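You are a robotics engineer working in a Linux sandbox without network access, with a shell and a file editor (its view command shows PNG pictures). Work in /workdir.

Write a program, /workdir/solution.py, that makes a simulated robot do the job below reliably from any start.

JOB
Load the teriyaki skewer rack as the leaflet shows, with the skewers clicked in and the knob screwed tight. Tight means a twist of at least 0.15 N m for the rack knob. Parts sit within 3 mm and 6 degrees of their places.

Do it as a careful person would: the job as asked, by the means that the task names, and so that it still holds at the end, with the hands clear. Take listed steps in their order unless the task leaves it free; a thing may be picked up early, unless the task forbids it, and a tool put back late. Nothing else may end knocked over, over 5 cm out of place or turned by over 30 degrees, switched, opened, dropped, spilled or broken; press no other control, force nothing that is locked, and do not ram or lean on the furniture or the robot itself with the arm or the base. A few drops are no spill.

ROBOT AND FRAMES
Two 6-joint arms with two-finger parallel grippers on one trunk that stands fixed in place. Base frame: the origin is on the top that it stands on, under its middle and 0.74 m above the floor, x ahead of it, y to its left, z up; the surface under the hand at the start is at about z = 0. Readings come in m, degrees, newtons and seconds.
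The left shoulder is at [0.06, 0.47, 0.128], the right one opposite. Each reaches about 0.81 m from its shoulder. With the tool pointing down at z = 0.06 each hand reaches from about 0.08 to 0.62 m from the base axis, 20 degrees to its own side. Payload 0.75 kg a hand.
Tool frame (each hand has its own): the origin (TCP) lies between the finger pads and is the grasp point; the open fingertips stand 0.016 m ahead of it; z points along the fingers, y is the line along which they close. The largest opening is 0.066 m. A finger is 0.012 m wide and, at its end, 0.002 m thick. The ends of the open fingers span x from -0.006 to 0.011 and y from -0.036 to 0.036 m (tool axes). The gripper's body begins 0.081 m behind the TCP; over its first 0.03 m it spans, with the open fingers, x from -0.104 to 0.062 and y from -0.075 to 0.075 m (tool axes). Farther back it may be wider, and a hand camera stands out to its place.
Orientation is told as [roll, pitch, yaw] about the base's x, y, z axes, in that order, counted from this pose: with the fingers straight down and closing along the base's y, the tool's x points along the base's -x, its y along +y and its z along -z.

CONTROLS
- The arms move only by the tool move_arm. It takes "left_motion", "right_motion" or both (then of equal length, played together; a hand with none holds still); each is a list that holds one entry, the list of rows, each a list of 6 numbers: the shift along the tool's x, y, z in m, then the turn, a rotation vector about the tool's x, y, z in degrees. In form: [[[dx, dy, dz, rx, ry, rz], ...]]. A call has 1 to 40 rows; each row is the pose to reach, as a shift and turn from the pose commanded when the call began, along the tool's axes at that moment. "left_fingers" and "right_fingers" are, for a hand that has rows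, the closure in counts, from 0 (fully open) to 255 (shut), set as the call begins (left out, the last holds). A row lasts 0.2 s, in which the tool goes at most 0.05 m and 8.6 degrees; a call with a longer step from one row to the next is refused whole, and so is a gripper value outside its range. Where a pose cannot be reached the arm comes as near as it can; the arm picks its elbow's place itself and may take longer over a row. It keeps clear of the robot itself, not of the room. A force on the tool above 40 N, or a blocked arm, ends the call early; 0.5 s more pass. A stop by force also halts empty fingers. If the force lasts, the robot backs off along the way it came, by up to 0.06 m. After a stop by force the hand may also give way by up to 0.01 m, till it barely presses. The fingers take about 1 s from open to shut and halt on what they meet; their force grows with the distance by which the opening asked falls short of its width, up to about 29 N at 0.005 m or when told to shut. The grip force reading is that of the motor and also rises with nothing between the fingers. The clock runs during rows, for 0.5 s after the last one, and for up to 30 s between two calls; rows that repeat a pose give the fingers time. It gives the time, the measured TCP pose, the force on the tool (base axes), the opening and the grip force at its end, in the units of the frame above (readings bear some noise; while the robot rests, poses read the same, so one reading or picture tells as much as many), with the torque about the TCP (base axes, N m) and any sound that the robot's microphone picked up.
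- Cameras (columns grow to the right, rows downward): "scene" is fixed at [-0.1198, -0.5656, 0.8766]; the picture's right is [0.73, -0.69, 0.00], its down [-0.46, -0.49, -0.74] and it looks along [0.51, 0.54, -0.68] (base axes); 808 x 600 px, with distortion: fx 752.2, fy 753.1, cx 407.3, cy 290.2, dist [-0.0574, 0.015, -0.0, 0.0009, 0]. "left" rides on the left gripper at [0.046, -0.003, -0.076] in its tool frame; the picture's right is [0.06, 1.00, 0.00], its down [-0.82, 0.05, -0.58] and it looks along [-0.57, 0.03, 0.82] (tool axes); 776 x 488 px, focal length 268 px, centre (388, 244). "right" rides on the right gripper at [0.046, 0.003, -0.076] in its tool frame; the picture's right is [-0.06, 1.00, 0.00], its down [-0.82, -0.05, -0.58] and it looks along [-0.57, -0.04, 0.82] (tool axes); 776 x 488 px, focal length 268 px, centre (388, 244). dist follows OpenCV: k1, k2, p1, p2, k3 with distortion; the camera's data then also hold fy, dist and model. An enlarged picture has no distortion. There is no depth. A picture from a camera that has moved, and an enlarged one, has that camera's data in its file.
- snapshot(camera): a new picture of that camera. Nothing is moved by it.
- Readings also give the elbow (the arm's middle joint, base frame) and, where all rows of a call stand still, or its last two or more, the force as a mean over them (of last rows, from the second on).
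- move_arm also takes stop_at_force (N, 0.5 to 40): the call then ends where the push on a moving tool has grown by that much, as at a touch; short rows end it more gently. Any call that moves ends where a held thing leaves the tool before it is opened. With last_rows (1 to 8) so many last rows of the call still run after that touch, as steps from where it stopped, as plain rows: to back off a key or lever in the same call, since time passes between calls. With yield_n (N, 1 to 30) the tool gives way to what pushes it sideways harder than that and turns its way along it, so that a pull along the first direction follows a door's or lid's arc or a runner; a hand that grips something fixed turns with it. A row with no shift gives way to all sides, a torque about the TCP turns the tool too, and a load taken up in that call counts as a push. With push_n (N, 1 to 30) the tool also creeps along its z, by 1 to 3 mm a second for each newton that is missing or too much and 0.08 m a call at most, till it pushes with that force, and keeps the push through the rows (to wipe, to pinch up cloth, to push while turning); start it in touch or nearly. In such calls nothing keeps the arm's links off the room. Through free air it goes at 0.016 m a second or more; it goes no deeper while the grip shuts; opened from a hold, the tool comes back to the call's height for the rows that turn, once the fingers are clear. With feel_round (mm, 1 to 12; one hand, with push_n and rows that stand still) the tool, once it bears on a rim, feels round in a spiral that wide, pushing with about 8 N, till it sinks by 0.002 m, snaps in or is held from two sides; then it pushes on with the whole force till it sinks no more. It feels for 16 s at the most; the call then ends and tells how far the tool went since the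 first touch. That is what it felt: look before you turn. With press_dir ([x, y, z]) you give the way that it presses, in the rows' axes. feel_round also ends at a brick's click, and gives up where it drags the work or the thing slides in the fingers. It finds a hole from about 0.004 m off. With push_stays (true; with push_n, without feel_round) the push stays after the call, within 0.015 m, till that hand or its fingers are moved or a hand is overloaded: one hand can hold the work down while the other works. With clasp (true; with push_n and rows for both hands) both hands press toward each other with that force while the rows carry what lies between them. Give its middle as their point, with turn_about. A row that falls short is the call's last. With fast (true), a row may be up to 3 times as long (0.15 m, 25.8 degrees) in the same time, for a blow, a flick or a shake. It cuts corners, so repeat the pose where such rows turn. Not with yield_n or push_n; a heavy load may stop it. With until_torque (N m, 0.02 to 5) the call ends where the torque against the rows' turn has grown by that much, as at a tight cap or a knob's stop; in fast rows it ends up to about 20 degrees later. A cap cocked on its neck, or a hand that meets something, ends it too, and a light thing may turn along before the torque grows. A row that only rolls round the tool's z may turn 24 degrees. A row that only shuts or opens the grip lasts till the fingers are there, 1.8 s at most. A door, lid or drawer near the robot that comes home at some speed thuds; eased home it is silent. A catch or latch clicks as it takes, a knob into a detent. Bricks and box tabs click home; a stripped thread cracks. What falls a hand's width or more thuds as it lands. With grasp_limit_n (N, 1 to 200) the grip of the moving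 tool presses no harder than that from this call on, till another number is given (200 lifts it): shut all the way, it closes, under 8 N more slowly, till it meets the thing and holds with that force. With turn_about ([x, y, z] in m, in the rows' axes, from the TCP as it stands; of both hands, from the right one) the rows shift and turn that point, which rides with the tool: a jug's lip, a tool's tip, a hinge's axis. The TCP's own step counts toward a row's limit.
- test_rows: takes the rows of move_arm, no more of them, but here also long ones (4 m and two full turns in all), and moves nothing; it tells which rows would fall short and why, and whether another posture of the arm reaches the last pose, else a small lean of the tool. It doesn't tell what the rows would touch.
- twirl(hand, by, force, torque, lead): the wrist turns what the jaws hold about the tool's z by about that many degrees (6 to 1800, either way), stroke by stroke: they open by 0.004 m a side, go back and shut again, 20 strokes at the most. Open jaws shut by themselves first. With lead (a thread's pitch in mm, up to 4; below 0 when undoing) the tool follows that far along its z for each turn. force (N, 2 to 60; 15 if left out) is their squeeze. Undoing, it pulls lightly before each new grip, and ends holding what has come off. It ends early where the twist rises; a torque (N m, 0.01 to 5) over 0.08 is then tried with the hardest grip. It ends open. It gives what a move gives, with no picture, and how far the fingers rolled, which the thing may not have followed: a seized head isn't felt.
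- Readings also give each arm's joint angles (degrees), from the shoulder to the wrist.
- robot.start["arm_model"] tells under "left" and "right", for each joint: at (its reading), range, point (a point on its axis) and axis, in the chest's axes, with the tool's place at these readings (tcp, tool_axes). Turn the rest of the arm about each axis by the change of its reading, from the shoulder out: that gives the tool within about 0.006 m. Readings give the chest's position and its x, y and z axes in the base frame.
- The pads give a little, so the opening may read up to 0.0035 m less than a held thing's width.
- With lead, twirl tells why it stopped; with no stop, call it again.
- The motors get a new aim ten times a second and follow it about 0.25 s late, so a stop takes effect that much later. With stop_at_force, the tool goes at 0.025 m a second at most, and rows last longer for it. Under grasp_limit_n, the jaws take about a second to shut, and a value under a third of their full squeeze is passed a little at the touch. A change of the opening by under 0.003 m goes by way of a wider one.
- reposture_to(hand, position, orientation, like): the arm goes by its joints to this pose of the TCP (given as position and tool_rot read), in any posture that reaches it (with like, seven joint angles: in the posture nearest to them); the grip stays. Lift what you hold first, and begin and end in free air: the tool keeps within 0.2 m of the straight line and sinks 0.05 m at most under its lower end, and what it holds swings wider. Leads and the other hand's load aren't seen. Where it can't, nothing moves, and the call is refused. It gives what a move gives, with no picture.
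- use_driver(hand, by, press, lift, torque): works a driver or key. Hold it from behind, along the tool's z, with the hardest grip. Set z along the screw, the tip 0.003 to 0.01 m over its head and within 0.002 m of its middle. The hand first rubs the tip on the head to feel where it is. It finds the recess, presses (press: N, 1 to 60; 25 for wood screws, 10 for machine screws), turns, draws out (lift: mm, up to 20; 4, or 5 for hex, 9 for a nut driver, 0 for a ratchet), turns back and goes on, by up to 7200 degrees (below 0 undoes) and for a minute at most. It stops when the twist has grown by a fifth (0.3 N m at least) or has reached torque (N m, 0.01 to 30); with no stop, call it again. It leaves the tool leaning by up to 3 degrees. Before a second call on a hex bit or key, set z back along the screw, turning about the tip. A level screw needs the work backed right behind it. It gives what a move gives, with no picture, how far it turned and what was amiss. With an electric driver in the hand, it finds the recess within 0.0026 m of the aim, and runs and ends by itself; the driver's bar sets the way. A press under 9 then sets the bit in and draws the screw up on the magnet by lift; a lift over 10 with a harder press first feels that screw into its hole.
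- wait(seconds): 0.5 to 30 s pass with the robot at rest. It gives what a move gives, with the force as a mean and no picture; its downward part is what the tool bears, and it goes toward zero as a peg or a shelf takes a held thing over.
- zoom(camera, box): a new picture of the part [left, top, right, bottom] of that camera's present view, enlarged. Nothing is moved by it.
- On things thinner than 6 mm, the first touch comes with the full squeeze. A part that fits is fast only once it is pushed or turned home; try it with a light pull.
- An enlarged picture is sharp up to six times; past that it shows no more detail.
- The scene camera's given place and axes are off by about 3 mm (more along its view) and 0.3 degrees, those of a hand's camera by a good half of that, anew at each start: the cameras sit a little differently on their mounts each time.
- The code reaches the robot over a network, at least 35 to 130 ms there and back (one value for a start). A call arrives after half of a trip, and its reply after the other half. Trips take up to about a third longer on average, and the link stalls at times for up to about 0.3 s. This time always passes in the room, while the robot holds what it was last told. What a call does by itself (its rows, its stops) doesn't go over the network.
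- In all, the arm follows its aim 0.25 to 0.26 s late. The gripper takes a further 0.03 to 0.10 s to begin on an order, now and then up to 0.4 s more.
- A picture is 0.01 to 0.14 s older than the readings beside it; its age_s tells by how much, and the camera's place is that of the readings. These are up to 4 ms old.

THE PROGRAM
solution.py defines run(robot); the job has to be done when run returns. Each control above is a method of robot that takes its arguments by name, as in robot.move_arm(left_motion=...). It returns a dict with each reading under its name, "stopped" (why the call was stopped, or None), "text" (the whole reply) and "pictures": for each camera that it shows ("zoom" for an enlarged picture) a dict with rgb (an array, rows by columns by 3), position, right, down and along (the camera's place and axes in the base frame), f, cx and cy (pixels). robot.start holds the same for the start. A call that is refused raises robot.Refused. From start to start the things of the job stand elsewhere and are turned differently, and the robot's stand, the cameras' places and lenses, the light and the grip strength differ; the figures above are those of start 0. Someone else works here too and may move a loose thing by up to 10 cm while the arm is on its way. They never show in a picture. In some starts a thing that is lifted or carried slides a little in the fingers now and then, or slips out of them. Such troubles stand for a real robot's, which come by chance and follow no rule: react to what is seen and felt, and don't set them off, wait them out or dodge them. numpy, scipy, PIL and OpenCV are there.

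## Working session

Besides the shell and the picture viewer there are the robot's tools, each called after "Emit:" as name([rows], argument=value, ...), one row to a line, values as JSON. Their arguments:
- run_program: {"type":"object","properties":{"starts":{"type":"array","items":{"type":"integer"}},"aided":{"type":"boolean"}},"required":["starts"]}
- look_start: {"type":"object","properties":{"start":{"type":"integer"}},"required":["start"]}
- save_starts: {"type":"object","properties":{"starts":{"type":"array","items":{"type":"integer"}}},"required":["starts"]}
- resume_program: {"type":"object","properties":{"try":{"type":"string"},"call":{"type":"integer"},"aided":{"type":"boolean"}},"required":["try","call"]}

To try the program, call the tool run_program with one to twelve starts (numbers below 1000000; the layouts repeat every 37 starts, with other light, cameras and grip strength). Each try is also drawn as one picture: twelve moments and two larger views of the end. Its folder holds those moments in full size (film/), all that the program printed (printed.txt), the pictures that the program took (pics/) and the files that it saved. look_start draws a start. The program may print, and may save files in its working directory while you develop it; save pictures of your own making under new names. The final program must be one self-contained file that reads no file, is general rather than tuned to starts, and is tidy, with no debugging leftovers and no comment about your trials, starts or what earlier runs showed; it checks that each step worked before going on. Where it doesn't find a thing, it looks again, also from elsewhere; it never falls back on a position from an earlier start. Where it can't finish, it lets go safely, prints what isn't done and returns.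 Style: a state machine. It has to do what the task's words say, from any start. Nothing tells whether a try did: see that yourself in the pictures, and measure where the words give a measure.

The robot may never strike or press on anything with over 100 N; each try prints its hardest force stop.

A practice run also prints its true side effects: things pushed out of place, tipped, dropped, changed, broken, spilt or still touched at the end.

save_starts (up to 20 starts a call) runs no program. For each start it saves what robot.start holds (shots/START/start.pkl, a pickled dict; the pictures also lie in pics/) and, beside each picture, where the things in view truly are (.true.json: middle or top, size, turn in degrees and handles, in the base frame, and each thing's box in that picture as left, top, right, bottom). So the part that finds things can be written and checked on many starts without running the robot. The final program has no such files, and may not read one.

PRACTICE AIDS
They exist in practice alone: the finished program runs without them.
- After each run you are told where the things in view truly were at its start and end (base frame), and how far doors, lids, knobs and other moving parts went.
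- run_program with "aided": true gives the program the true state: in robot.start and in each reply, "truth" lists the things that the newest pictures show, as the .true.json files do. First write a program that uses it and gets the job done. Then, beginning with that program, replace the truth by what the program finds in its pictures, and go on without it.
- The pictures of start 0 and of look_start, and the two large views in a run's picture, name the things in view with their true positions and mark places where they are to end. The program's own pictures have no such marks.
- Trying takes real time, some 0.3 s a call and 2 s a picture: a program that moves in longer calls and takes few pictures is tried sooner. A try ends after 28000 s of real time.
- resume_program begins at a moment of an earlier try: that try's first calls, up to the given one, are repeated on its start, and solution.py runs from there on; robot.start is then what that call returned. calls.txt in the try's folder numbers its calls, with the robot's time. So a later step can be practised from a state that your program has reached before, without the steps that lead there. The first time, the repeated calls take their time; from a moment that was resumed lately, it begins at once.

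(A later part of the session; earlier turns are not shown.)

```bash
cd /workdir/dev && cat p2_vision.py
```

```text
# ------------------------------------------------------------------- parts

class Kind(NamedTuple):
    """A sort of thing. Its mark is the middle of its top face, or of the ferrule of a skewer."""
    name: str
    level: float            # of the mark over the table, where it is laid out
    height: float           # of the mark over the thing's own foot
    radius: float
    rings: tuple            # circular edges as (radius, depth under the mark)
    surround: tuple = ()    # more of them, which show only before it is picked up
    hues: tuple = None      # range of hue in degrees, and least saturation
    hold: float = 0.0       # height of the TCP over the mark in the grip
    opening: float = 0.058
    squeeze: float = 16.0
    gaps: tuple = (0.026, 0.05)
    tilts: tuple = (15, 23, 30, 36)


SKEWER = Kind("skewer", 0.025, 0.018, 0.003, ((0.0058, 0),), ((0.0068, 0.002),), (22, 60, 0.15),
              hold=0.124, opening=0.022, squeeze=200, gaps=(0.0015, 0.006), tilts=(15, 21, 26))
CHICKEN = Kind("chicken", 0.032, 0.024, 0.021, ((0.0043, 0), (0.0057, 0)), hues=(2, 25, 0.15), hold=-0.003)
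MUSHROOM = Kind("mushroom", 0.032, 0.022, 0.022, ((0.0041, 0),), ((0.0212, 0.013),), (25, 45, 0.2), hold=-0.003)
PINEAPPLE = Kind("pineapple", 0.026, 0.016, 0.021, ((0.0039, 0.0017),), ((0.0058, 0),), (42, 68, 0.12), hold=0.0035)
BROCCOLI = Kind("broccoli", 0.045, 0.035, 0.021, ((0.004, 0),), hold=-0.005)
SPIDER = Kind("spider", 0.016, 0.016, 0.012, ((0.004, 0), (0.012, 0)),
              hold=0.0095, opening=0.04, squeeze=200, gaps=(0.019, 0.027), tilts=(0, 12, 22))
KNOB = Kind("knob", 0.022, 0.022, 0.015, ((0.0145, 0),), hues=(-15, 8, 0.3),
            hold=0.001, opening=0.045, squeeze=200, gaps=(0.025, 0.032), tilts=(0, 12, 22))
FOODS = (CHICKEN, MUSHROOM, PINEAPPLE, BROCCOLI)
PARTS = (SKEWER, *FOODS, SPIDER, KNOB)

TRAY = Kind("rack", 0.03, 0.03, 0.1, ((0.1, 0.004), (0.0952, 0.004), (0.088, 0.02)))
SOCKET = Kind("socket", 0.03, 0.02, 0.014, ((0.008, 0), (0.0133, 0)))
EYELET = Kind("eyelet", 0.007, 0.007, 0.01, ((0.0039, 0), (0.0093, 0)))
SEAT_CIRCLE = 0.058
SEAT_BEARINGS = np.array([-60.0, 180.0, 60.0])
ROD_RADIUS = 0.0023
ROD_LENGTH = 0.151
STUD_TOP = 0.159
HUB_TOP = 0.148


# ------------------------------------------------------------------ vision

class Plan:
    """A square piece of a picture, redrawn as if it lay on a level plane seen from above."""

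    def __init__(self, view, middle, half, grain):
        self.middle, self.grain = np.asarray(middle, float), grain
        self.reach = int(half / grain)
        steps = np.arange(-self.reach, self.reach + 1) * grain
        self.x, self.y = np.meshgrid(steps, steps)
        pixels = view.project(self.middle + np.dstack([self.x, self.y, 0 * self.x])).astype(np.float32)
        self.seen = view.holds(pixels)
        smooth = cv2.GaussianBlur(view.rgb.astype(np.float32), (0, 0), 0.35 * grain / grain_at(view, self.middle))
        self.rgb = cv2.remap(smooth, pixels, None, cv2.INTER_LINEAR, borderMode=cv2.BORDER_REPLICATE)

    def peaks(self, score, within, least=-1.0):
        """The local best places of a score map within a distance of the middle, the best first."""
        tops = (score == cv2.dilate(score, np.ones((5, 5)))) & (np.hypot(self.x, self.y) <= within) & self.seen
        cells = np.argwhere(tops & (score > least))
        for row, column in cells[np.argsort(-score[tuple(cells.T)])]:
            shifts = [(a - c) / min(2 * (a + c - 2 * b), -1e-9)
                      for a, b, c in (score[row, column - 1:column + 2], score[row - 1:row + 2, column])]
            offset = (np.array([column, row]) + shifts - self.reach) * self.grain
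            yield self.middle + np.r_[offset, 0], float(score[row, column])


def grain_at(view, point):
    return np.linalg.norm(point - view.eye) / view.focal


def slopes(image, blur):
    smooth = cv2.GaussianBlur(image, (0, 0), blur)
    return cv2.Sobel(smooth, -1, 1, 0, scale=1 / 8), cv2.Sobel(smooth, -1, 0, 1, scale=1 / 8)


def edge_field(rgb, blur=1.2, faint=2.0):
    """Edge directions as doubled angles, so that it is all one which side is the brighter."""
    gx, gy = slopes(24 * np.sqrt(rgb + 10), blur)
    xx, yy, xy = (gx * gx).sum(axis=-1), (gy * gy).sum(axis=-1), (gx * gy).sum(axis=-1)
    level = cv2.dilate(xx + yy, np.ones((5, 5))) + faint ** 2
    return (xx - yy) / level, 2 * xy / level


def band(inner, outer, grain):
    """Weights of a soft-edged annulus that sum to one, and the bearing of each of its cells."""
    reach = int(outer / grain) + 3
    x, y = np.meshgrid(*[np.arange(-reach, reach + 1)] * 2)
    distance = np.hypot(x, y)
    weight = np.exp(-0.5 * ((distance - np.clip(distance, inner / grain, outer / grain)) / 0.8) ** 2)
    return weight / weight.sum(), np.arctan2(y, x)


def ring_score(plan, radius):
    """How well a circular edge is met round each point, up to about 0.8."""
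    weight, angle = band(radius, radius, plan.grain)
    first, second = edge_field(plan.rgb)
    return cv2.filter2D(first, -1, weight * np.cos(2 * angle)) + cv2.filter2D(second, -1, weight * np.sin(2 * angle))


def mean_round(image, inner, outer, grain):
    return cv2.filter2D(np.float32(image), -1, band(inner, outer, grain)[0])


def crown_score(plan, cast, ring):
    """High inside a green crown, and highest on the bore's smooth disc among the florets."""
    red, green, blue = cv2.split(cv2.GaussianBlur(plan.rgb, (0, 0), 0.0008 / plan.grain) / cast)
    crown = (green > 0.97 * red) & (green > 1.25 * blue) & (red < 140)
    rough = np.hypot(*slopes(np.log(plan.rgb[..., 1] + 8), 0.8)).clip(0, 0.25)
    around, inside = mean_round(rough, 0.005, 0.008, plan.grain), mean_round(rough, 0, 0.0032, plan.grain)
    disc = (0.35 * (around - inside) / (around + 0.01) + 0.6 * ring).clip(0)
    return (0.33 * mean_round(crown, 0.005, 0.015, plan.grain)
            + disc * np.clip(3 * mean_round(crown, 0.005, 0.008, plan.grain) - 1, 0, 1))


def colour_score(plan, hues, cast):
    """One where the colour round a point is within the hues, falling to nought outside them."""
    vivid = (np.ptp(plan.rgb, axis=-1) / (plan.rgb.max(axis=-1) + 10)) ** 2 / (plan.rgb.max(axis=-1) + 10)
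    colour = mean_round(plan.rgb / cast * vivid[..., None], 0, 0.012, plan.grain)
    hue, saturation, _ = cv2.split(cv2.cvtColor(colour, cv2.COLOR_RGB2HSV))
    low, high, least = hues
    beyond = np.maximum(np.abs(wrap(hue - (low + high) / 2)) - (high - low) / 2, 0)
    return np.exp(-(beyond / 6) ** 2) * np.clip(2 * saturation / least - 1, 0, 1)


def find_all(view, kind, middle, within, least=-1.0):
    """Marks of a kind on the level of the middle, as (place, score), the best first."""
    rings = kind.rings + kind.surround
    span = max([radius for radius, _ in rings] + [0.012])
    grain = max(0.8 * grain_at(view, middle), span / 110, within / 320, 0.0002)
    plans = {depth: Plan(view, middle - depth * UP, within + span + 6 * grain, grain)
             for depth in {0} | {depth for _, depth in rings}}
    score = np.mean([ring_score(plans[depth], radius) for radius, depth in rings], axis=0)
    if kind.name == BROCCOLI.name:
        score = crown_score(plans[0], view.cast, score)
    if kind.hues:
        score = score * colour_score(plans[0], kind.hues, view.cast)
    return plans[0].peaks(score, within, least)


def find(view, kind, middle, within):
    return next(find_all(view, kind, middle, within), (middle, 0.0))


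def find_rod(view, foot, top, within):
    """Fits the two outlines of a rod; within bounds the sideways shift of its foot and its top."""
    across = unit(np.cross(top - foot, view.eye - foot))
    grain = max(0.0002, 0.7 * grain_at(view, (foot + top) / 2))
    reach = int((max(within) + ROD_RADIUS) / grain) + 5
    parts = np.linspace(0, 1, 80)
    points = (foot + np.outer(parts, top - foot))[:, None] + np.outer(np.arange(-reach, reach + 1) * grain, across)
    pixels = view.project(points).astype(np.float32)
    strip = cv2.remap(view.rgb, pixels, None, cv2.INTER_LINEAR, borderMode=cv2.BORDER_REPLICATE)
    edges = np.maximum(edge_field(strip.astype(np.float32), 1.0, 1.5)[0], 0) * view.holds(pixels)
    sides = [ndimage.shift(edges, (0, side * ROD_RADIUS / grain), order=1) for side in (-1, 1)]
    both = (np.minimum(*sides) + sides[0] + sides[1]) / 3
    low, high = np.meshgrid(*[np.arange(-limit, limit + 1e-9, grain / 2) for limit in within])
    columns = reach + (low[..., None] + (high - low)[..., None] * parts) / grain
    rows = np.broadcast_to(np.arange(len(parts)), columns.shape)
    score = ndimage.map_coordinates(both, [rows, columns], order=1).mean(axis=-1)
    best = np.unravel_index(score.argmax(), score.shape)
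    return foot + low[best] * across, top + high[best] * across, float(score[best])


def find_eyelets(view, hub, yaw):
    """Where a level spider's eyelets are due, where they show, and their scores."""
    due = hub + SEAT_CIRCLE * toward(yaw + SEAT_BEARINGS) - (SPIDER.level - EYELET.level) * UP
    places, scores = zip(*(find(view, EYELET, place, 0.006) for place in due))
    return due, np.array(places), np.array(scores)


def find_spokes(view, hub):
    """The yaw of a spider, from its three eyelets, and the score of the middling one."""
    best = (0.0, 0.0)
    for yaw in range(0, 120, 8):
        _, places, scores = find_eyelets(view, hub, yaw)
        turns = wrap(bearing((places - hub).T) - yaw - SEAT_BEARINGS)
        best = max(best, (np.median(scores), yaw + np.average(turns, weights=scores ** 4 + 1e-9)))
    return best[1], best[0]


def fit_spider(view, hub, yaw):
    """The hub's true place along its line of sight, and the spider's turn out of the level pose of that yaw."""
    due, places, scores = find_eyelets(view, hub, yaw)
    shape, seen = np.r_[[hub], due] - hub, view.project(np.r_[[hub], places])
    weights = 2.0 * np.r_[0.5, scores > 0.2][:, None]

    def misses(change):
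        pixels = view.project(hub + change[:3] + shape @ turn(change[3:]).T)
        return np.r_[(weights * (pixels - seen)).ravel(), change[:3] / 0.004, change[3:] / 0.05]

    change = least_squares(misses, np.zeros(6), x_scale=0.01).x
    return hub + change[:3], turn(change[3:])


def spot_parts(view, middle, within):
    """The loose parts in a view, each as (kind, place of its mark), the clearest first."""
    candidates = []
    for kind in PARTS:
        for place, score in itertools.islice(find_all(view, kind, at_height(middle, kind.level), within, 0.28), 8):
            if kind is SKEWER:
                score = min(score, 2 * find_rod(view, place + 0.01 * UP, place + 0.1 * UP, (0.002, 0.006))[2] - 0.25)
            if kind is SPIDER:
                score = min(score, find_spokes(view, place)[1])
            if score > 0.28:
                candidates.append((score, kind, place))
    parts = []
    for _, kind, place in sorted(candidates, key=lambda candidate: -candidate[0]):
        if all(apart(place, other) > 0.025 for _, other in parts):
            parts.append((kind, place))
    return parts


def colour_cast(views):
    """The tint that the light and the camera give to grey things."""
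    pixels = np.concatenate([view.rgb[:160:4, ::4].reshape(-1, 3) for view in views]).astype(float)
    peak = pixels.max(axis=1)
    grey = pixels[(pixels.min(axis=1) > 0.72 * peak) & (peak > 50) & (peak < 235)]
    return np.median(grey / grey.mean(axis=1, keepdims=True), axis=0) if len(grey) else np.ones(3)
```

```bash
cd /workdir/dev && sed -n 1,340p p3_task.py
```

```text
def measure(kind, views, guess, within):
    """The place of a mark in space, from views taken side by side."""
    for _ in range(2):
        places, scores = zip(*(find(view, kind, guess, within) for view in views))
        eyes = np.array([view.eye for view in views])
        rays = unit(np.array(places) - eyes)
        place = meet(eyes, rays)[0]
        miss = np.linalg.norm(np.cross(place - eyes, rays), axis=1).max()
        note('measure', kind.name, place * 1e3, np.array(scores), round(miss * 1e3, 2))
        if min(scores) < 0.2 or miss > 0.002 or abs(place[2] - guess[2]) > 0.016:
            raise Setback(f"the {kind.name} cannot be measured")
        guess = place
    return guess


# -------------------------------------------------------------------- rack

def column(foot, height, radius):
    """An upright obstacle as a pile of balls."""
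    return [np.r_[foot + z * UP, radius] for z in np.arange(height - radius, -radius, -0.008)]


class Rack:
    """Where the rack stands and what is on it. Heights count from the sockets' tops."""

    def __init__(self, arm):
        self.arm = arm
        self.centre = self.seats = self.stud = None
        self.yaw = 0.0
        self.loads = [[], [], []]
        self.braced = self.capped = False

    def pile_top(self, seat):
        return self.seats[seat] + sum(kind.height for kind in self.loads[seat][1:]) * UP

    def topmost(self, seat):
        """The kind and the mark of the uppermost thing over a socket."""
        if self.braced:
            return EYELET, self.seats[seat] + (HUB_TOP - SPIDER.level + EYELET.level) * UP
        return self.loads[seat][-1] if self.loads[seat][1:] else SOCKET, self.pile_top(seat)

    def balls(self):
        balls = column(self.centre, HUB_TOP - SPIDER.height, 0.009) + column(self.centre, STUD_TOP, 0.004)
        balls += [np.r_[self.centre + 0.097 * toward(angle) - 0.009 * UP, 0.005] for angle in range(0, 360, 6)]
        for seat, load in enumerate(self.loads):
            if load:
                balls += column(self.seats[seat], ROD_LENGTH, SKEWER.radius)
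                balls += column(self.seats[seat], (self.pile_top(seat) - self.centre)[2], 0.023)
        return balls

    def hides(self, place, eye):
        """Whether the line of sight to a place runs through the post or what stands in the sockets."""
        if self.seats is None:
            return False
        balls = np.array([ball for ball in self.balls() if ball[2] > self.centre[2]])
        return (off_segment(balls[:, :3], eye, place) < balls[:, 3] + 0.002).any()

    def sight(self):
        """Finds the tray near where it last stood, then measures it and all that stands on it."""
        arm = self.arm
        arm.watch(self.centre, height=SURVEY_HEIGHT)
        self.centre, score = find(arm.look(), TRAY, self.centre, 0.15)
        if score < 0.3:
            self.centre = None
            raise Setback("the rack is not where it was")
        views = []
        for aside in (-0.07, 0.07):
            arm.watch(self.centre, aside=aside)
            views.append(arm.look_closely(self.centre, 0.105))
        self.centre = self.stud = measure(TRAY, views, self.centre, 0.012)
        self.seats = np.tile(self.centre, (3, 1))
        votes = 0j
        for view, seat in itertools.product(views, range(3)):
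            marks = find_all(view, *self.topmost(seat), 0.07, 0.15)
            for place, score in [mark for mark in marks if abs(apart(mark[0], self.centre) - SEAT_CIRCLE) < 0.005][:3]:
                votes += score ** 3 * np.exp(3j * np.radians(bearing(place - self.centre) - SEAT_BEARINGS[0]))
        self.yaw += wrap(np.degrees(np.angle(votes)) / 3 - self.yaw, 120)
        self.seats = self.centre + SEAT_CIRCLE * toward(self.yaw + SEAT_BEARINGS)
        note('rack', self.centre * 1e3, round(self.yaw, 2), round(abs(votes), 2))
        for seat, load in enumerate(self.loads):
            if load and not self.braced:
                self.sight_rod(seat)
        if self.braced:
            self.sight_hub()

    def sight_rod(self, seat):
        """Moves a seat to right under the tip of its skewer."""
        top = self.seats[seat] + (ROD_LENGTH - 0.008) * UP
        foot = at_height(top, max(self.pile_top(seat)[2] + 0.003, top[2] - 0.08))
        eyes, rays = [], []
        for aside in (-0.055, 0.055):
            self.arm.watch((foot + top) / 2, -0.015, aside)
            view = self.arm.look_closely([foot, top], 0.012)
            _, tip, score = find_rod(view, foot, top, (0.005, 0.006))
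            note('rod', seat, (_ - foot) * 1e3, (tip - top) * 1e3, round(score, 2))
            if score < 0.25:
                raise Setback("a skewer does not stand in its socket")
            eyes.append(at_height(view.eye, tip[2]))
            rays.append(unit(tip - eyes[-1]))
        self.seats[seat, :2] = meet(np.array(eyes), np.array(rays))[0][:2]
        self.stud = self.seats.mean(axis=0)
        note('seat', seat, (self.seats[seat] - top)[:2] * 1e3)

    def sight_hub(self):
        """Takes the stud's place from the spider's hub or the knob; returns how far that is above its place."""
        kind = KNOB if self.capped else SPIDER
        guess, views = self.stud + (HUB_TOP + self.capped * KNOB.height) * UP, []
        for aside in (-0.025, 0.025):
            self.arm.watch(guess, aside=aside)
            views.append(self.arm.look_closely(guess, 0.026))
        self.capped = False
        top = measure(kind, views, guess, 0.006)
        self.capped = kind is KNOB
        note('hub', (top - guess) * 1e3)
        self.stud = at_height(top, self.stud[2] if self.capped else top[2] - HUB_TOP)
        return top[2] - guess[2]

    def check_place(self, view):
        """The loaded rack has to show one of its topmost things in its place."""
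        scores = [find(view, *self.topmost(seat), 0.004)[1] for seat in range(3)]
        note('tops', np.array(scores))
        if max(scores) < 0.25:
            raise Setback("the rack has been moved")


class Grasp(NamedTuple):
    """A way to hold an upright part; it stays upright as long as the tilt is kept."""
    arm: Arm
    kind: Kind
    tilt: float
    heading: float
    outward: float = 0.0    # off the part's middle, away from the arm's own base

    @property
    def axes(self):
        return attitude(self.heading, self.tilt)

    def pose(self, mark, rise=0.0):
        return mark + (self.kind.hold + rise) * UP + self.outward * toward(self.arm.heading_to(mark)), self.axes

    def viewpoints(self, mark):
        tcp, axes = self.pose(mark)
        return [(tcp + axes @ [0, side * (0.026 + 0.15 * self.kind.hold), -0.06], axes) for side in (-1, 1)]


class Sighting(NamedTuple):
    kind: Kind
    mark: np.ndarray
    yaw: float


# --------------------------------------------------------------------- job

LAYERS = (SKEWER, CHICKEN, MUSHROOM, CHICKEN, PINEAPPLE, BROCCOLI)
SPINS = (0, 25, -25, 50, -50, 75, -75, 100, -100, 130, -130, 160, -160)
SURVEY_HEIGHT = 0.26
PATIENCE = 8
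PITCH = 0.001
TIGHT = 0.24            # N m beyond the wrist's own friction

# Poses for calibration as x, y, z, tilt, spin, roll, and the places that cover each arm's part of the table.
TOURS = {
    "left": [(0.25, 0.42, 0.30, -10, 0, 0), (0.36, 0.44, 0.30, -15, 0, 0), (0.34, 0.33, 0.28, 0, -50, 0),
             (0.22, 0.30, 0.26, 10, 20, 0), (0.22, 0.22, 0.24, 25, 50, 0), (0.30, 0.20, 0.30, -15, 0, 0),
             (0.30, 0.17, 0.26, 0, 40, 20), (0.30, 0.17, 0.26, 0, 40, -20), (0.33, 0.15, 0.25, 0, 130, 0),
             (0.33, 0.15, 0.25, 0, 70, 0), (0.28, 0.05, 0.24, 15, 50, 0), (0.25, 0.07, 0.24, 0, -20, 0)],
    "right": [(0.28, -0.40, 0.28, 0, 0, 0), (0.22, -0.30, 0.26, 15, -40, 0), (0.30, -0.25, 0.28, -15, 0, 0),
              (0.30, -0.17, 0.26, 0, -40, 20), (0.30, -0.17, 0.26, 0, -40, -20), (0.33, -0.15, 0.25, 0, -130, 0),
              (0.33, -0.12, 0.25, 0, -70, 0), (0.28, -0.05, 0.24, 20, -40, 0), (0.28, -0.12, 0.24, 0, 20, 0)]}
SURVEYS = {
    "left": [(0.21, 0.12), (0.37, 0.13), (0.42, 0.30), (0.48, 0.45), (0.30, 0.45), (0.23, 0.32)],
    "right": [(0.25, -0.04), (0.39, -0.04), (0.39, -0.19), (0.25, -0.19)]}


class Job:
    """The state machine. Each state does one stage, checks it, and returns the next state."""

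    def __init__(self, robot):
        self.left, self.right = Arm(robot, "left"), Arm(robot, "right")
        self.arm = self.left
        self.rack = Rack(self.left)
        self.steps = [(kind, seat) for kind in LAYERS for seat in range(3)] + [(SPIDER, None), (KNOB, None)]
        self.sightings, self.vacated = [], []
        self.part = self.grasp = self.held = None
        self.twists, self.turned = [], 0
        self.setbacks = 0

    @property
    def kind(self):
        return self.steps[0][0]

    @property
    def seat(self):
        return self.steps[0][1]

    # ---- helpers

    def use(self, arm):
        """Only one arm is out at a time."""
        if arm is not self.arm:
            self.park()
        self.arm = arm
        return arm

    def park(self):
        self.arm.travel(self.arm.shoulder + [0.22, 0, 0], attitude(0), 0.29)

    def scan(self, place, within, aside=0.0):
        """Looks at a place and renews what is known of the things round it."""
        place = at_height(place, 0.025)
        self.arm.watch(place, aside=aside, height=SURVEY_HEIGHT)
        view = self.arm.look_closely(place, within)
        self.record(view, place, within + 0.02)
        if self.rack.centre is None:
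            centre, score = find(view, TRAY, at_height(place, TRAY.level), within + 0.02)
            self.rack.centre = centre if score > 0.35 else None

    def record(self, view, place, within):
        seen = [Sighting(kind, mark, find_spokes(view, mark)[0] if kind is SPIDER else 0.0)
                for kind, mark in spot_parts(view, place, within) if not self.rack.hides(mark, view.eye)]
        note('seen', ' '.join('%s(%.0f,%.0f)' % (s.kind.name[:2], *s.mark[:2] * 1e3) for s in seen))
        self.sightings = seen + [old for old in self.sightings if apart(old.mark, place) > within / 2
                                 and all(apart(old.mark, new.mark) > 0.03 for new in seen)]

    def loose_parts(self):
        """Sighted parts of the kind that is due, the handiest first."""
        home = self.rack.centre if self.kind is SKEWER else self.left.shoulder
        parts = [part for part in self.sightings if part.kind is self.kind
                 and all(apart(part.mark, seat) > 0.025 for seat in self.rack.seats)]
        return sorted(parts, key=lambda part: apart(part.mark, home))

    def balls(self):
        """All known obstacles but the part in work."""
        balls = self.rack.balls()
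        for kind, mark, _ in self.sightings:
            if apart(mark, self.part.mark) > 0.02:
                balls += column(mark, ROD_LENGTH if kind is SKEWER else 0.001, kind.radius)
        return np.array(balls)

    def plan_grasp(self, arm, tilt, mark, outward=0.0):
        """A grasp that has room; after a setback another heading is tried first."""
        radial, balls = self.use(arm).heading_to(mark), self.balls()
        spins = wrap(self.part.yaw + SEAT_BEARINGS - radial) if self.kind is SPIDER else SPINS
        for spin in sorted(spins, key=lambda spin: abs(spin - (0, 0, 50, -50)[self.setbacks % 4])):
            grasp = Grasp(arm, self.kind, tilt, radial + spin, outward)
            poses = grasp.viewpoints(mark) + [grasp.pose(mark, 0.05), grasp.pose(mark)]
            if arm.can_take(poses, self.kind.opening, balls):
                return grasp
        return None

    def grasps(self):
        """Ways to fetch the part, the best first. The right arm only brings it nearer to the left."""
        mark = self.part.mark
        for outward, tilt in itertools.product((0.0, 0.004, 0.008) if self.kind in FOODS else (0.0,), self.kind.tilts):
            if tilt > 25 and self.free_spots():
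                yield self.plan_grasp(self.right, 15, mark)
            if self.plan_delivery(tilt):
                yield self.plan_grasp(self.left, tilt, mark, outward)

    def free_spots(self):
        """Places nearer to the left arm than the part, from which that arm has taken other pieces."""
        home = self.left.shoulder
        return sorted((spot for spot in self.vacated if apart(spot, self.right.shoulder) < 0.6
                       and apart(spot, home) < apart(self.part.mark, home) - 0.03
                       and apart(spot, self.rack.centre) > TRAY.radius + 0.04
                       and all(apart(spot, part.mark) > 0.05 for part in self.sightings)),
                      key=lambda spot: apart(spot, home))

    def plan_delivery(self, tilt):
        """The tool's axes over the rack and, for food, how low the TCP can go there."""
        rack, kind, balls = self.rack, self.kind, self.balls()
        target = rack.stud if self.seat is None else rack.seats[self.seat]
        radial = self.use(self.left).heading_to(target)
        spins = sorted(wrap(rack.yaw + SEAT_BEARINGS - radial), key=abs) if kind is SPIDER else SPINS
        if kind in FOODS:
            lowest = rack.pile_top(self.seat)[2] + kind.height + kind.hold + 0.006
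            heights = np.maximum(lowest, target[2] + np.array([0.095, 0.11, 0.125, 0.145]))
        else:
            heights = [target[2] + kind.hold + (0 if kind is SKEWER else HUB_TOP)]
        balls = balls[np.linalg.norm(balls[:, :2] - target[:2], axis=1) > 0.005]
        for height, spin in itertools.product(heights, spins):
            axes = attitude(radial + spin, tilt)
            poses = [(at_height(target, z), axes) for z in (TRAVEL_HEIGHT, height)]
            if self.left.can_take(poses, kind.opening, balls):
                return axes, height
        return None

    def tcp_for(self, mark, axes):
        """Where the TCP has to be for the held part's mark to be at a place."""
        return mark - axes @ self.held

    def look_at_held(self, also=()):
        """A picture of the held part, the place of its mark in the tool's frame, and the score."""
        view = self.arm.look_closely([self.arm.tcp + self.arm.axes @ self.held, *also], 0.024)
        guess = view.tcp + view.tool_axes @ self.held
        mark, score = find(view, self.kind._replace(surround=(), hues=None), guess, 0.008)
        note('held', self.held * 1e3, ((mark - view.tcp) @ view.tool_axes - self.held) * 1e3, round(score, 2), self.arm.gap)
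        return view, (mark - view.tcp) @ view.tool_axes, score

    def confirm_hold(self, also=()):
        view, held, score = self.look_at_held(also)
        if score < 0.2 or not self.holding() or np.linalg.norm(held - self.held) > 0.0035 + 0.03 * self.kind.hold:
            raise Setback(f"the {self.kind.name} has slid in the fingers")
        self.held = held
        return view

    def holding(self):
        return self.held is not None and self.kind.gaps[0] < self.arm.gap < self.kind.gaps[1]

    def carry(self, mark, axes):
        """Takes the held part over a place; a hanging skewer goes round whatever stands tall."""
        arm, goal = self.arm, at_height(self.tcp_for(mark, axes), TRAVEL_HEIGHT)
        if self.kind is SKEWER:
            start = at_height(arm.tcp, TRAVEL_HEIGHT)
            tall = np.array([at_height(ball, TRAVEL_HEIGHT) for ball in self.balls() if ball[2] > 0.1])
            corners = [arm.above((start + goal) / 2 + [x, y, 0], axes)[0]
                       for x, y in itertools.product(np.linspace(-0.14, 0.14, 15), repeat=2)]
            arm.travel(max(corners, key=lambda corner: min(
                0.035, off_segment(tall, start, corner).min(), off_segment(tall, corner, goal).min())
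                - 0.02 * (apart(start, corner) + apart(corner, goal))), axes, step=0.015)
        arm.travel(goal, axes, step=0.02)

    def let_go(self):
        arm = self.arm
        arm.grip(min(arm.gap + 0.016, self.kind.opening))
        self.held = None
        arm.move(arm.above(arm.tcp, arm.axes, arm.tcp[2] + 0.04), step=0.01, learn=0)
        arm.travel(arm.tcp, arm.axes, step=0.02)

    def set_down(self, mark, axes):
        arm, position = self.arm, self.tcp_for(mark, axes)
        self.carry(mark, axes)
        arm.move((position + 0.05 * UP, axes), step=0.02)
        arm.come_down(position + (0.022 if self.kind is SKEWER else 0.01) * UP, axes)
        arm.lower(position - 0.012 * UP, axes)
        note('set down', (arm.tcp - position) * 1e3)
        self.let_go()
        self.sightings.append(self.part._replace(mark=mark))
```

```bash
cd /workdir/dev && sed -n 341,700p p3_task.py
```

```text
    # ---- states

    def start(self):
        for arm in (self.left, self.right):
            arm.travel(arm.tcp, arm.axes, 0.3)
        return self.calibrate_arms

    def calibrate_arms(self):
        for arm in (self.right, self.left):
            if arm.errors.any():
                continue
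            views = []
            for *position, tilt, spin, roll in TOURS[self.use(arm).side]:
                arm.move((position, attitude(arm.heading_to(position), tilt, spin, roll)))
                views.append(arm.look())
            if calibrate(arm, views) < 60:
                arm.errors = np.zeros_like(arm.errors)
                raise Setback("the camera shows too little to calibrate the arm")
            arm.cast = colour_cast(views)
            note('calibrated', arm.side, arm.errors.tolist(), arm.cast.tolist())
            for place in SURVEYS[arm.side]:
                self.scan(place, 0.12)
        return self.sight_rack

    def search(self):
        """Looks the table over again, from other places each time, nearest to the hand first."""
        shift = 0.04 * toward(137 * self.setbacks)[:2] * min(self.setbacks, 2)
        places = [(arm, place + shift) for arm in (self.left, self.right) for place in SURVEYS[arm.side]]
        for arm, place in sorted(places, key=lambda entry: (entry[0] is not self.arm, apart(entry[1], self.arm.tcp))):
            rack_lost = self.rack.centre is None
            self.use(arm)
            self.scan(place, 0.12)
            if rack_lost and self.rack.centre is not None:
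                return self.sight_rack
            if not rack_lost and self.loose_parts():
                return self.choose_part
        raise Setback(f"no {'rack' if self.rack.centre is None else self.kind.name} is to be seen")

    def sight_rack(self):
        if self.rack.centre is None:
            return self.search
        self.use(self.left)
        self.rack.sight()
        return self.regrip_knob if self.rack.capped else self.choose_part

    def choose_part(self):
        for self.part in self.loose_parts():
            self.grasp = next(filter(None, self.grasps()), None)
            if self.grasp:
                return self.approach
        if self.loose_parts():
            self.sightings = [part for part in self.sightings if part.kind is not self.kind]
            raise Setback(f"no {self.kind.name} is within reach")
        return self.search

    def approach(self):
        """Makes sure that the part still lies there, and measures it from close by."""
        grasp, mark = self.grasp, self.part.mark
        note('grasp', grasp.arm.side, mark * 1e3, grasp.tilt, round(grasp.heading - grasp.arm.heading_to(mark)))
        arm = self.use(grasp.arm)
        self.scan(mark, 0.045, aside=0.04 if self.kind is SKEWER else 0.0)
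        there = [part for part in self.loose_parts()
                 if apart(part.mark, mark) < 0.02 and abs(wrap(part.yaw - self.part.yaw, 120)) < 8]
        if not there:
            self.scan(mark, 0.13)
            raise Setback(f"the {self.kind.name} is not where it was")
        self.part, views = there[0], []
        self.sightings = [part for part in self.sightings if part is not self.part]
        viewpoints = grasp.viewpoints(self.part.mark)
        arm.travel(*viewpoints[0], gap=self.kind.opening)
        for pose in viewpoints:
            arm.move(pose)
            views.append(arm.look_closely(self.part.mark, 0.032))
        mark = measure(self.kind, views, self.part.mark, 0.014)
        self.part = self.part._replace(mark=mark)
        return self.pick

    def pick(self):
        arm, grasp, mark = self.arm, self.grasp, self.part.mark
        arm.move(grasp.pose(mark, 0.05), learn=0.5)
        arm.come_down(*grasp.pose(mark))
        note('at grasp', (arm.tcp - grasp.pose(mark)[0]) * 1e3, arm.force)
        arm.grip(0, grasp_limit_n=self.kind.squeeze)
        self.held = (mark - arm.tcp) @ arm.axes * [1, 0, 1]
        if not self.holding():
            raise Setback(f"the fingers have missed the {self.kind.name}")
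        if self.kind in FOODS:
            _, held, score = self.look_at_held()
            self.held = held if score > 0.25 else self.held
        arm.move((arm.tcp + 0.045 * UP, grasp.axes), step=0.006, learn=0)
        if arm is self.right:
            return self.ferry
        if self.kind in FOODS:
            self.vacated.append(mark - self.kind.height * UP)
        return {SKEWER: self.seat_skewer, SPIDER: self.seat_spider, KNOB: self.seat_knob}.get(self.kind, self.thread)

    def ferry(self):
        for spot in self.free_spots():
            mark = spot + self.kind.height * UP
            grasp = self.plan_grasp(self.right, self.grasp.tilt, mark)
            if grasp:
                self.set_down(mark, grasp.axes)
                return self.choose_part
        raise Setback("there is no free spot between the arms")

    def seat_skewer(self):
        arm, socket = self.arm, self.rack.seats[self.seat]
        axes, _ = self.plan_delivery(self.grasp.tilt)
        self.carry(socket, axes)
        for _ in range(3):
            arm.move((self.tcp_for(socket + 0.04 * UP, axes), axes), step=0.012)
            socket, score = find(self.confirm_hold([socket]), SOCKET, socket, 0.005)
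            note('socket', (socket - self.rack.seats[self.seat]) * 1e3, round(score, 2))
            if score < 0.25:
                raise Setback("the rack has been moved")
            position = self.tcp_for(socket, axes)
            arm.come_down(position + 0.021 * UP, axes, tolerance=0.0008)
            note('over socket', (arm.tcp - position) * 1e3)
            arm.lower(position - 0.014 * UP, axes)
            note('in socket', (arm.tcp - position) * 1e3, arm.force)
            if "snap" in arm.reply["text"]:
                self.let_go()
                return self.check_skewer
        raise Setback("the skewer does not click in")

    def check_skewer(self):
        seat = self.seat
        state = self.next_step()
        self.rack.sight_rod(seat)
        return state

    def thread(self):
        """Passes a piece over the skewer's tip and takes it as far down as the hand has room."""
        arm, kind = self.arm, self.kind
        tip = self.rack.seats[self.seat] + ROD_LENGTH * UP
        axes, lowest = self.plan_delivery(self.grasp.tilt)
        self.carry(tip, axes)
        self.confirm_hold()
        foot, top = tip - 0.055 * UP, tip - 0.025 * UP
        found = find_rod(arm.look_closely([foot, top], 0.012), foot, top, (0.003, 0.003))
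        note('rod ahead', (found[0] - foot) * 1e3, (found[1] - top) * 1e3, round(found[2], 2))
        if found[2] < 0.25:
            raise Setback("the rack has been moved")
        entry = self.tcp_for(tip + kind.height * UP, axes)
        arm.come_down(entry + 0.004 * UP, axes)
        note('over tip', (arm.tcp - entry) * 1e3, arm.force)
        arm.lower(entry - 0.014 * UP, axes)
        note('on tip', (arm.tcp - entry) * 1e3, arm.force, lowest)
        if arm.tcp[2] > entry[2] - 0.009:
            raise Setback("the piece does not pass the tip")
        for z in np.linspace(arm.tcp[2], lowest, 5)[1:]:
            arm.move((at_height(entry, z), axes), step=0.005, learn=0)
            note('  down', (arm.tcp - at_height(entry, z)) * 1e3, arm.force)
            if arm.tcp[2] > z + 0.004:
                break
        self.let_go()
        return self.check_pile

    def check_pile(self):
        mark = self.rack.pile_top(self.seat) + self.kind.height * UP
        for aside in (0.0, 0.05, -0.05):
            self.arm.watch(mark, aside=aside)
            place, score = find(self.arm.look_closely(mark, 0.035), self.kind, mark, 0.006)
            note('pile', (place - mark) * 1e3, round(score, 2))
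            if score > 0.15:
                return self.next_step()
        raise Setback(f"the {self.kind.name} is not on its skewer")

    def seat_spider(self):
        """Turns the spider's eyelets over the skewers' tips and lets it down on the stud."""
        arm, rack = self.arm, self.rack
        hub = rack.stud + HUB_TOP * UP
        yaw = rack.yaw + np.mean(wrap(bearing((rack.seats - rack.stud).T) - SEAT_BEARINGS - rack.yaw))
        axes, _ = self.plan_delivery(self.grasp.tilt)
        for _ in range(3):
            self.carry(hub, axes)
            self.confirm_hold()
            view = arm.look()
            rack.check_place(view)
            hanging = view.tcp + view.tool_axes @ self.held
            spokes, score = find_spokes(view, hanging)
            if score < 0.22:
                raise Setback("the spider hangs askew")
            hanging, lean = fit_spider(view, hanging, spokes)
            self.held = (hanging - view.tcp) @ view.tool_axes
            axes = turn(UP * np.radians(wrap(yaw - spokes, 120))) @ lean.T @ view.tool_axes
            note('spokes', wrap(yaw - spokes, 120), score, self.held * 1e3, np.degrees(turn_vector(lean)))
            position = self.tcp_for(hub, axes)
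            arm.come_down(position + 0.031 * UP, axes)
            arm.lower(position + 0.014 * UP, axes)
            if arm.seek(position + 0.02 * UP, axes):
                arm.lower(position - 0.01 * UP, axes)
            note('spider', (arm.tcp - position) * 1e3, arm.force)
            if arm.tcp[2] < position[2] + 0.005:
                self.let_go()
                return self.check_spider
        raise Setback("the spider does not go down")

    def check_spider(self):
        self.rack.braced = True
        state = self.next_step()
        self.rack.sight_hub()
        return state

    def seat_knob(self):
        """Feels the stud's top with the knob's underside, then lets the stud into the hole."""
        arm = self.arm
        top = self.rack.stud + (STUD_TOP + KNOB.height) * UP
        axes = attitude(self.stroke()[0], self.grasp.tilt)
        self.carry(top, axes)
        self.confirm_hold()
        self.rack.check_place(arm.look())
        position = self.tcp_for(top, axes)
        beside = position + 0.006 * axes[:, 1]
        arm.come_down(beside + 0.005 * UP, axes, tolerance=0.002)
        arm.lower(beside - 0.012 * UP, axes)
        position[2] = arm.tcp[2]
        note('stud top', (arm.tcp - beside) * 1e3, arm.force)
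        arm.come_down(position + 0.003 * UP, axes)
        arm.lower(position - 0.008 * UP, axes)
        if not arm.seek(position - 0.003 * UP, axes):
            raise Setback("the knob does not find the stud")
        self.twists, self.turned = [], 0
        return self.turn_knob

    def stroke(self):
        """The first and last heading of a tightening stroke, as wide as the reach allows."""
        position = at_height(self.rack.stud, TRAVEL_HEIGHT)
        radial = self.left.heading_to(position)
        half = max(spin for spin in range(0, 151, 10)
                   if spin == 0 or self.left.reaches(position, attitude(radial + spin, self.grasp.tilt)))
        return radial + half, radial - half

    def turn_knob(self):
        """One stroke: in long steps while the knob runs free, in short ones once it bites."""
        arm, (first, last) = self.arm, self.stroke()
        heading, short_steps, firm = first, 0, 0
        while heading > last and firm < 2:
            step = min(4 if short_steps > 0 else 75, heading - last)
            heading, self.turned, short_steps = heading - step, self.turned + step, short_steps - 1
            position = at_height(self.rack.stud, arm.tcp[2] - (0.002 if self.turned < 600 else 0.0003))
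            try:
                arm.move((position, attitude(heading, self.grasp.tilt)), learn=0, until_torque=0.28)
            except Setback:
                heading, short_steps = heading + wrap(bearing(arm.axes[:, 1]) - 90 - heading), 6
            twist = arm.reply["left_ft_torque"][2]
            if short_steps < 0:
                self.twists.append(twist)
            excess = twist - np.median(self.twists or [0.1])
            note('twist', self.turned, round(excess, 2), (arm.tcp - self.rack.stud) * 1e3, arm.force)
            short_steps = max(short_steps, 2) if excess > 0.07 else short_steps
            firm = firm + 1 if excess > TIGHT else 0
        if firm and not self.rack.capped:
            self.swing(heading, first)
            raise Setback("the knob is cocked on the stud")
        self.rack.capped = True
        return self.check_knob if firm > 1 else self.regrip_knob

    def swing(self, start, end):
        position = at_height(self.rack.stud, self.arm.tcp[2])
        self.arm.move(*[(position, attitude(heading, self.grasp.tilt)) for heading in np.linspace(start, end, 4)[1:]])

    def regrip_knob(self):
        arm, (first, last) = self.arm, self.stroke()
        position = self.rack.stud + (HUB_TOP + KNOB.height + KNOB.hold + max(6 - self.turned / 360, 0) * PITCH) * UP
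        axes = attitude(first, self.grasp.tilt)
        arm.grip(KNOB.opening)
        if arm.tcp[2] < position[2] + 0.01:
            self.swing(last, first)
        else:
            arm.travel(position, axes)
        arm.come_down(position, axes, tolerance=0.0018)
        arm.grip(0)
        if not KNOB.gaps[0] < arm.gap < KNOB.gaps[1] or self.turned > 3600 * (self.setbacks + 1):
            raise Setback("the knob does not come tight")
        return self.turn_knob

    def check_knob(self):
        self.arm.grip(0)
        self.let_go()
        if self.rack.sight_hub() > 0.004:
            raise Setback("the knob is not down on the spider")
        return self.next_step()

    def next_step(self):
        kind, seat = self.steps.pop(0)
        if seat is not None:
            self.rack.loads[seat].append(kind)
        self.setbacks = 0
        return self.choose_part if self.steps else self.finish

    def recover(self):
        """Puts back what is still held and takes a fresh look at the rack."""
        if self.holding() and not self.rack.capped:
            self.set_down(self.part.mark, self.grasp.axes)
        else:
            self.let_go()
        return self.calibrate_arms if self.setbacks < PATIENCE else self.finish

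    def finish(self):
        self.park()
        return None


def run(robot):
    job = Job(robot)
    state = job.start
    while state and job.setbacks < PATIENCE + 3:
        try:
            state = state()
        except (Setback, robot.Refused) as trouble:
            print(f"{state.__name__}: {trouble}")
            job.setbacks += 1
            state = job.recover
    if job.steps:
        print("Not done:", ", ".join(kind.name for kind, _ in job.steps))
```

```bash
cd /workdir/dev && cat build.sh d_log.py vw.py o.sh ed.py; ls ../runs | tail -20; nproc; free -g
```

```text
#!/bin/bash
# usage: build.sh [run call] ; extra python lines in $X
cd /workdir/dev
cat p1_arm.py p2_vision.py p3_task.py d_log.py > ../solution.py
if [ -n "$1" ]; then echo "RESUME=$(grep "^$2 " ../runs/$1/states.txt | tail -1 | cut -d' ' -f2-)" >> ../solution.py; fi
echo -e "$X" >> ../solution.py
python -m py_compile ../solution.py


import pickle, time, builtins, sys, traceback, io
np.set_printoptions(precision=2,suppress=True,linewidth=200)
_out=open('out.txt','w')
class Log:
    me=None
    def __init__(s,robot):
        s.r=robot; s.start=robot.start; s.Refused=robot.Refused; s.n=0; Log.me=s; s.clock=0
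        s.f=open('log.pkl','wb'); s.put('start',{},robot.start,0)
    def put(s,name,kw,rep,dt):
        d={k:v for k,v in rep.items() if k!='pictures'}
        d['pictures']={c:{k:v for k,v in p.items() if k!='rgb'} for c,p in rep.get('pictures',{}).items()}
        pickle.dump((s.n,name,kw,d,dt),s.f); s.f.flush(); s.n+=1; s.clock=rep.get('clock',s.clock); s.truth=rep.get('truth')
        if name not in('zoom','snapshot','test_rows','start'):
            x=[l for l in rep['text'].split('\n') if not l.startswith(('left_','right_','chest','clock','stops so far'))]
            if x or rep['stopped']: note('  >>',name,rep['stopped'],x)
    def __getattr__(s,name):
        def f(**kw):
            t=time.time(); rep=getattr(s.r,name)(**kw); s.put(name,kw,rep,time.time()-t); return rep
        return f
def note(*a): builtins.print('[%d]'%(Log.me.n-1),*a,file=_out,flush=True)
def print(*a): note('!!',*a); builtins.print(*a)
_vf=open('views.pkl','wb')
def _wrap(fn):
    def g(self,*a,**k):
        v=fn(self,*a,**k); d=dict(v.__dict__); d.pop('rgb'); d['n']=Log.me.n-1; d['side']=self.side; d['errors']=self.errors; d['gap']=self.gap;d['nominal']=self.nominal_mount
        d['by']=sys._getframe(1).f_code.co_name; d['args']=a; d['kind']=_now[0]; d['state']=_now[1]
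        T=Log.me.truth
        if T and d['by'] in('look_at_held','thread'):
            t=min([t for t in T if 'centre' in t],key=lambda t:np.linalg.norm(t['centre']-self.tcp));note('   truth',t['name'],np.array(t['centre'])*1e3,(t['centre']-self.tcp)@attitude(bearing(self.axes[:,1])-90)*1e3,'tilt',t.get('tilt'),'yaw',round(wrap(t['yaw']-bearing(self.axes[:,1]))))
        pickle.dump(d,_vf); _vf.flush(); return v
    return g
Arm.look=_wrap(Arm.look); Arm.look_closely=_wrap(Arm.look_closely)
_now=['','']
def _state(job):
    r=job.rack
    return dict(arms={a.side:dict(errors=a.errors.tolist(),cast=a.cast.tolist(),bias=a.bias.tolist(),command=a.command.tolist(),told=[m.tolist() for m in a.told_mount]) for a in (job.left,job.right)},
        arm=job.arm.side,left=len(job.steps),seen=[(s.kind.name,s.mark.tolist(),float(s.yaw)) for s in job.sightings],vacated=[v.tolist() for v in job.vacated],
        rack=dict(centre=r.centre.tolist(),seats=r.seats.tolist(),stud=r.stud.tolist()),yaw=float(r.yaw))
def _restore(job,S):
    K={k.name:k for k in PARTS}
    for a in (job.left,job.right):
        d=S['arms'][a.side]
        for k in ('errors','cast','bias','command'): setattr(a,k,np.array(d[k]))
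        a.told_mount=tuple(np.array(m) for m in d['told']); a.nominal_mount=a.nominal_mount[0],a.told_mount[1]; a.read(a.reply)
    job.arm=getattr(job,S['arm'])
    while len(job.steps)>S['left']: job.next_step()
    job.rack.braced=S['left']<2
    job.sightings=[Sighting(K[n],np.array(m),y) for n,m,y in S['seen']]; job.vacated=[np.array(v) for v in S['vacated']]
    for k,v in S['rack'].items(): setattr(job.rack,k,np.array(v))
    job.rack.yaw=S['yaw']
RESUME=None; STOP_AT=0; HOOK=None
def run(robot):
    if 'left_position' not in robot.start: robot.start.update(robot.wait(seconds=.5))
    robot=Log(robot)
    for c in ('left','right'):
        if c not in robot.start['pictures']: robot.start['pictures'][c]=robot.snapshot(camera=c)['pictures'][c]
    job=Job(robot); state=job.start; t0=time.time(); sf=open('states.txt','w')
    if RESUME: _restore(job,RESUME); state=job.choose_part
    if HOOK: state=HOOK(job) or state
    while state and job.setbacks<PATIENCE+3:
        _now[:]=job.kind.name if job.steps else '',state.__name__
        if state.__name__=='choose_part':
            note('=====',len(job.steps),_now[0],job.seat,'clock',robot.clock,'real',round(time.time()-t0))
            builtins.print(robot.n-1,_state(job),file=sf,flush=True)
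            if len(job.steps)<=STOP_AT: break
        try: state=state()
        except (Setback,robot.Refused) as trouble:
            print(f"{state.__name__}: {trouble}"); job.setbacks+=1; state=job.recover
        except Exception:
            note(traceback.format_exc()); raise
    note('END',len(job.steps),'clock',robot.clock,'real',round(time.time()-t0))
import pickle, glob, os, sys
from mont import mont
_src=''.join(open('/workdir/dev/'+f).read() for f in ('p1_arm.py','p2_vision.py','p3_task.py') if os.path.exists('/workdir/dev/'+f))
open('/workdir/dev/_lib.py','w').write(_src+'\ndef note(*a):\n    if VERB: print(*a)\nVERB=[]\n')
from _lib import *
np.set_printoptions(precision=2,suppress=True,linewidth=170)
class LV(View):
    def __init__(s): pass
    @property
    def rgb(s):
        if '_rgb' not in s.__dict__: s._rgb=np.ascontiguousarray(cv2.imread(s.file)[:,:,::-1])
        return s._rgb
def pk(fn):
    f=open(fn,'rb'); L=[]
    while True:
        try: L.append(pickle.load(f))
        except Exception: return L
def views(run):
    run='/workdir/runs/'+run
    files=sorted(glob.glob(run+'/pics/*.png'),key=lambda s:int(os.path.basename(s).split('_')[0]))
    files=[x for x in files if not os.path.basename(x).startswith('000_')]
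    ns=[n for n,name,kw,d,dt in pk(run+'/log.pkl') if name in('zoom','snapshot')]
    if len(files)!=len(ns): print('warning',len(files),len(ns))
    fm=dict(zip(ns,files[max(0,len(files)-len(ns)):]));V=[]
    for d in pk(run+'/views.pkl'):
        v=LV();v.__dict__.update(d);v.file=fm.get(d['n']);V.append(v)
    return V
def fake(v):
    a=Arm.__new__(Arm);a.shoulder=np.array([.06,.47 if v.side=='left' else -.47,.128]);a.nominal_mount=v.nominal;return a
def replace(v,e):
    a=fake(v);v.place(a.true_pose(v.joints,e),a.mount(e))
def plan(v,c,half,z,px):
    g=np.arange(-half,half,px);X,Y=np.meshgrid(c[0]+g,c[1]-g)
    return cv2.remap(v.rgb,v.project(np.dstack([X,Y,0*X+z])).astype(np.float32),None,cv2.INTER_CUBIC)[:,:,::-1].copy()
def bgr(v): return v.rgb[:,:,::-1].copy()
def dots(im,px,col=(0,255,0),r=1):
    for p in np.reshape(px,(-1,2)):
        if np.abs(p).max()<1e4: cv2.circle(im,tuple(int(x) for x in np.round(p*16)),int(r*16),col,-1 if r<3 else 1,cv2.LINE_AA,4)
import re,json
def tour_views(run):
    V=views(run)[:21];fn=f'/workdir/runs/{run}/err.pkl'
    if not os.path.exists(fn):
        E={}
        for side in('left','right'):
            W=[v for v in V if v.side==side];a=fake(W[0]);a.errors=np.zeros(15);a.read=lambda r:0;a.reply=0
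            calibrate(a,W,[v.joints for v in W]);E[side]=a.errors
        pickle.dump(E,open(fn,'wb'))
    E=pickle.load(open(fn,'rb'))
    for v in V: replace(v,E[v.side])
    return V
def truth(run):
    s=int(run.split('start')[1])%37;T={}
    for f in glob.glob(f'/workdir/shots/{s}/pics/*.true.json'):
        d=json.load(open(f))
        for t in (d if isinstance(d,list) else d['things']):
            if 'centre' in t: T[tuple(np.round(t['centre'],3))]=t['name']
    return [(n,np.array(p)) for p,n in T.items()]
TOURS=[os.path.basename(r) for r in sorted(glob.glob('/workdir/runs/005_*')+glob.glob('/workdir/runs/016_*'))]
def casts(V):
    for side in('left','right'):
        W=[v for v in V if v.side==side]
        if not W: continue
        c=colour_cast([v for v in W if v.focal<270][:9] or W[:9])
        for v in W: v.cast=c
    return V
#!/bin/bash
# o.sh run n0 n1 [extra exclude regex]
awk -v a=$2 -v b=$3 '{n=substr($1,2)+0; if(n>=a&&n<=b)print}' /workdir/runs/$1/out.txt | grep -vE "   down \[|rod [012]|seat [012]|measure rack|${4:-zzzz}" | sed 's/  */ /g' | cut -c1-190 | head -${H:-70}
import sys
class F:
    def __init__(s,fn): s.fn=fn; s.t=open(fn).read()
    def rep(s,a,b):
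        assert s.t.count(a)==1,(s.t.count(a),a); s.t=s.t.replace(a,b); return s
    def span(s,a,b,new):
        assert s.t.count(a)==1,(s.t.count(a),a)
        i=s.t.index(a); j=s.t.index(b,i+1); s.t=s.t[:i]+new+s.t[j:]; return s
    def __enter__(s): return s
    def __exit__(s,e,*a):
        if e is None: open(s.fn,'w').write(s.t)
020_start111
020_start120
020_start121
020_start149
020_start41
020_start44
021_start7
022_start0
023_start0
024_start0
025_start0
026_start0
027_start0
028_start0
029_start1
029_start121
029_start2
029_start3
029_start41
029_start7
2
               total        used        free      shared  buff/cache   available
Mem:               3           0           3           0           0           3
Swap:              0           0           0
```

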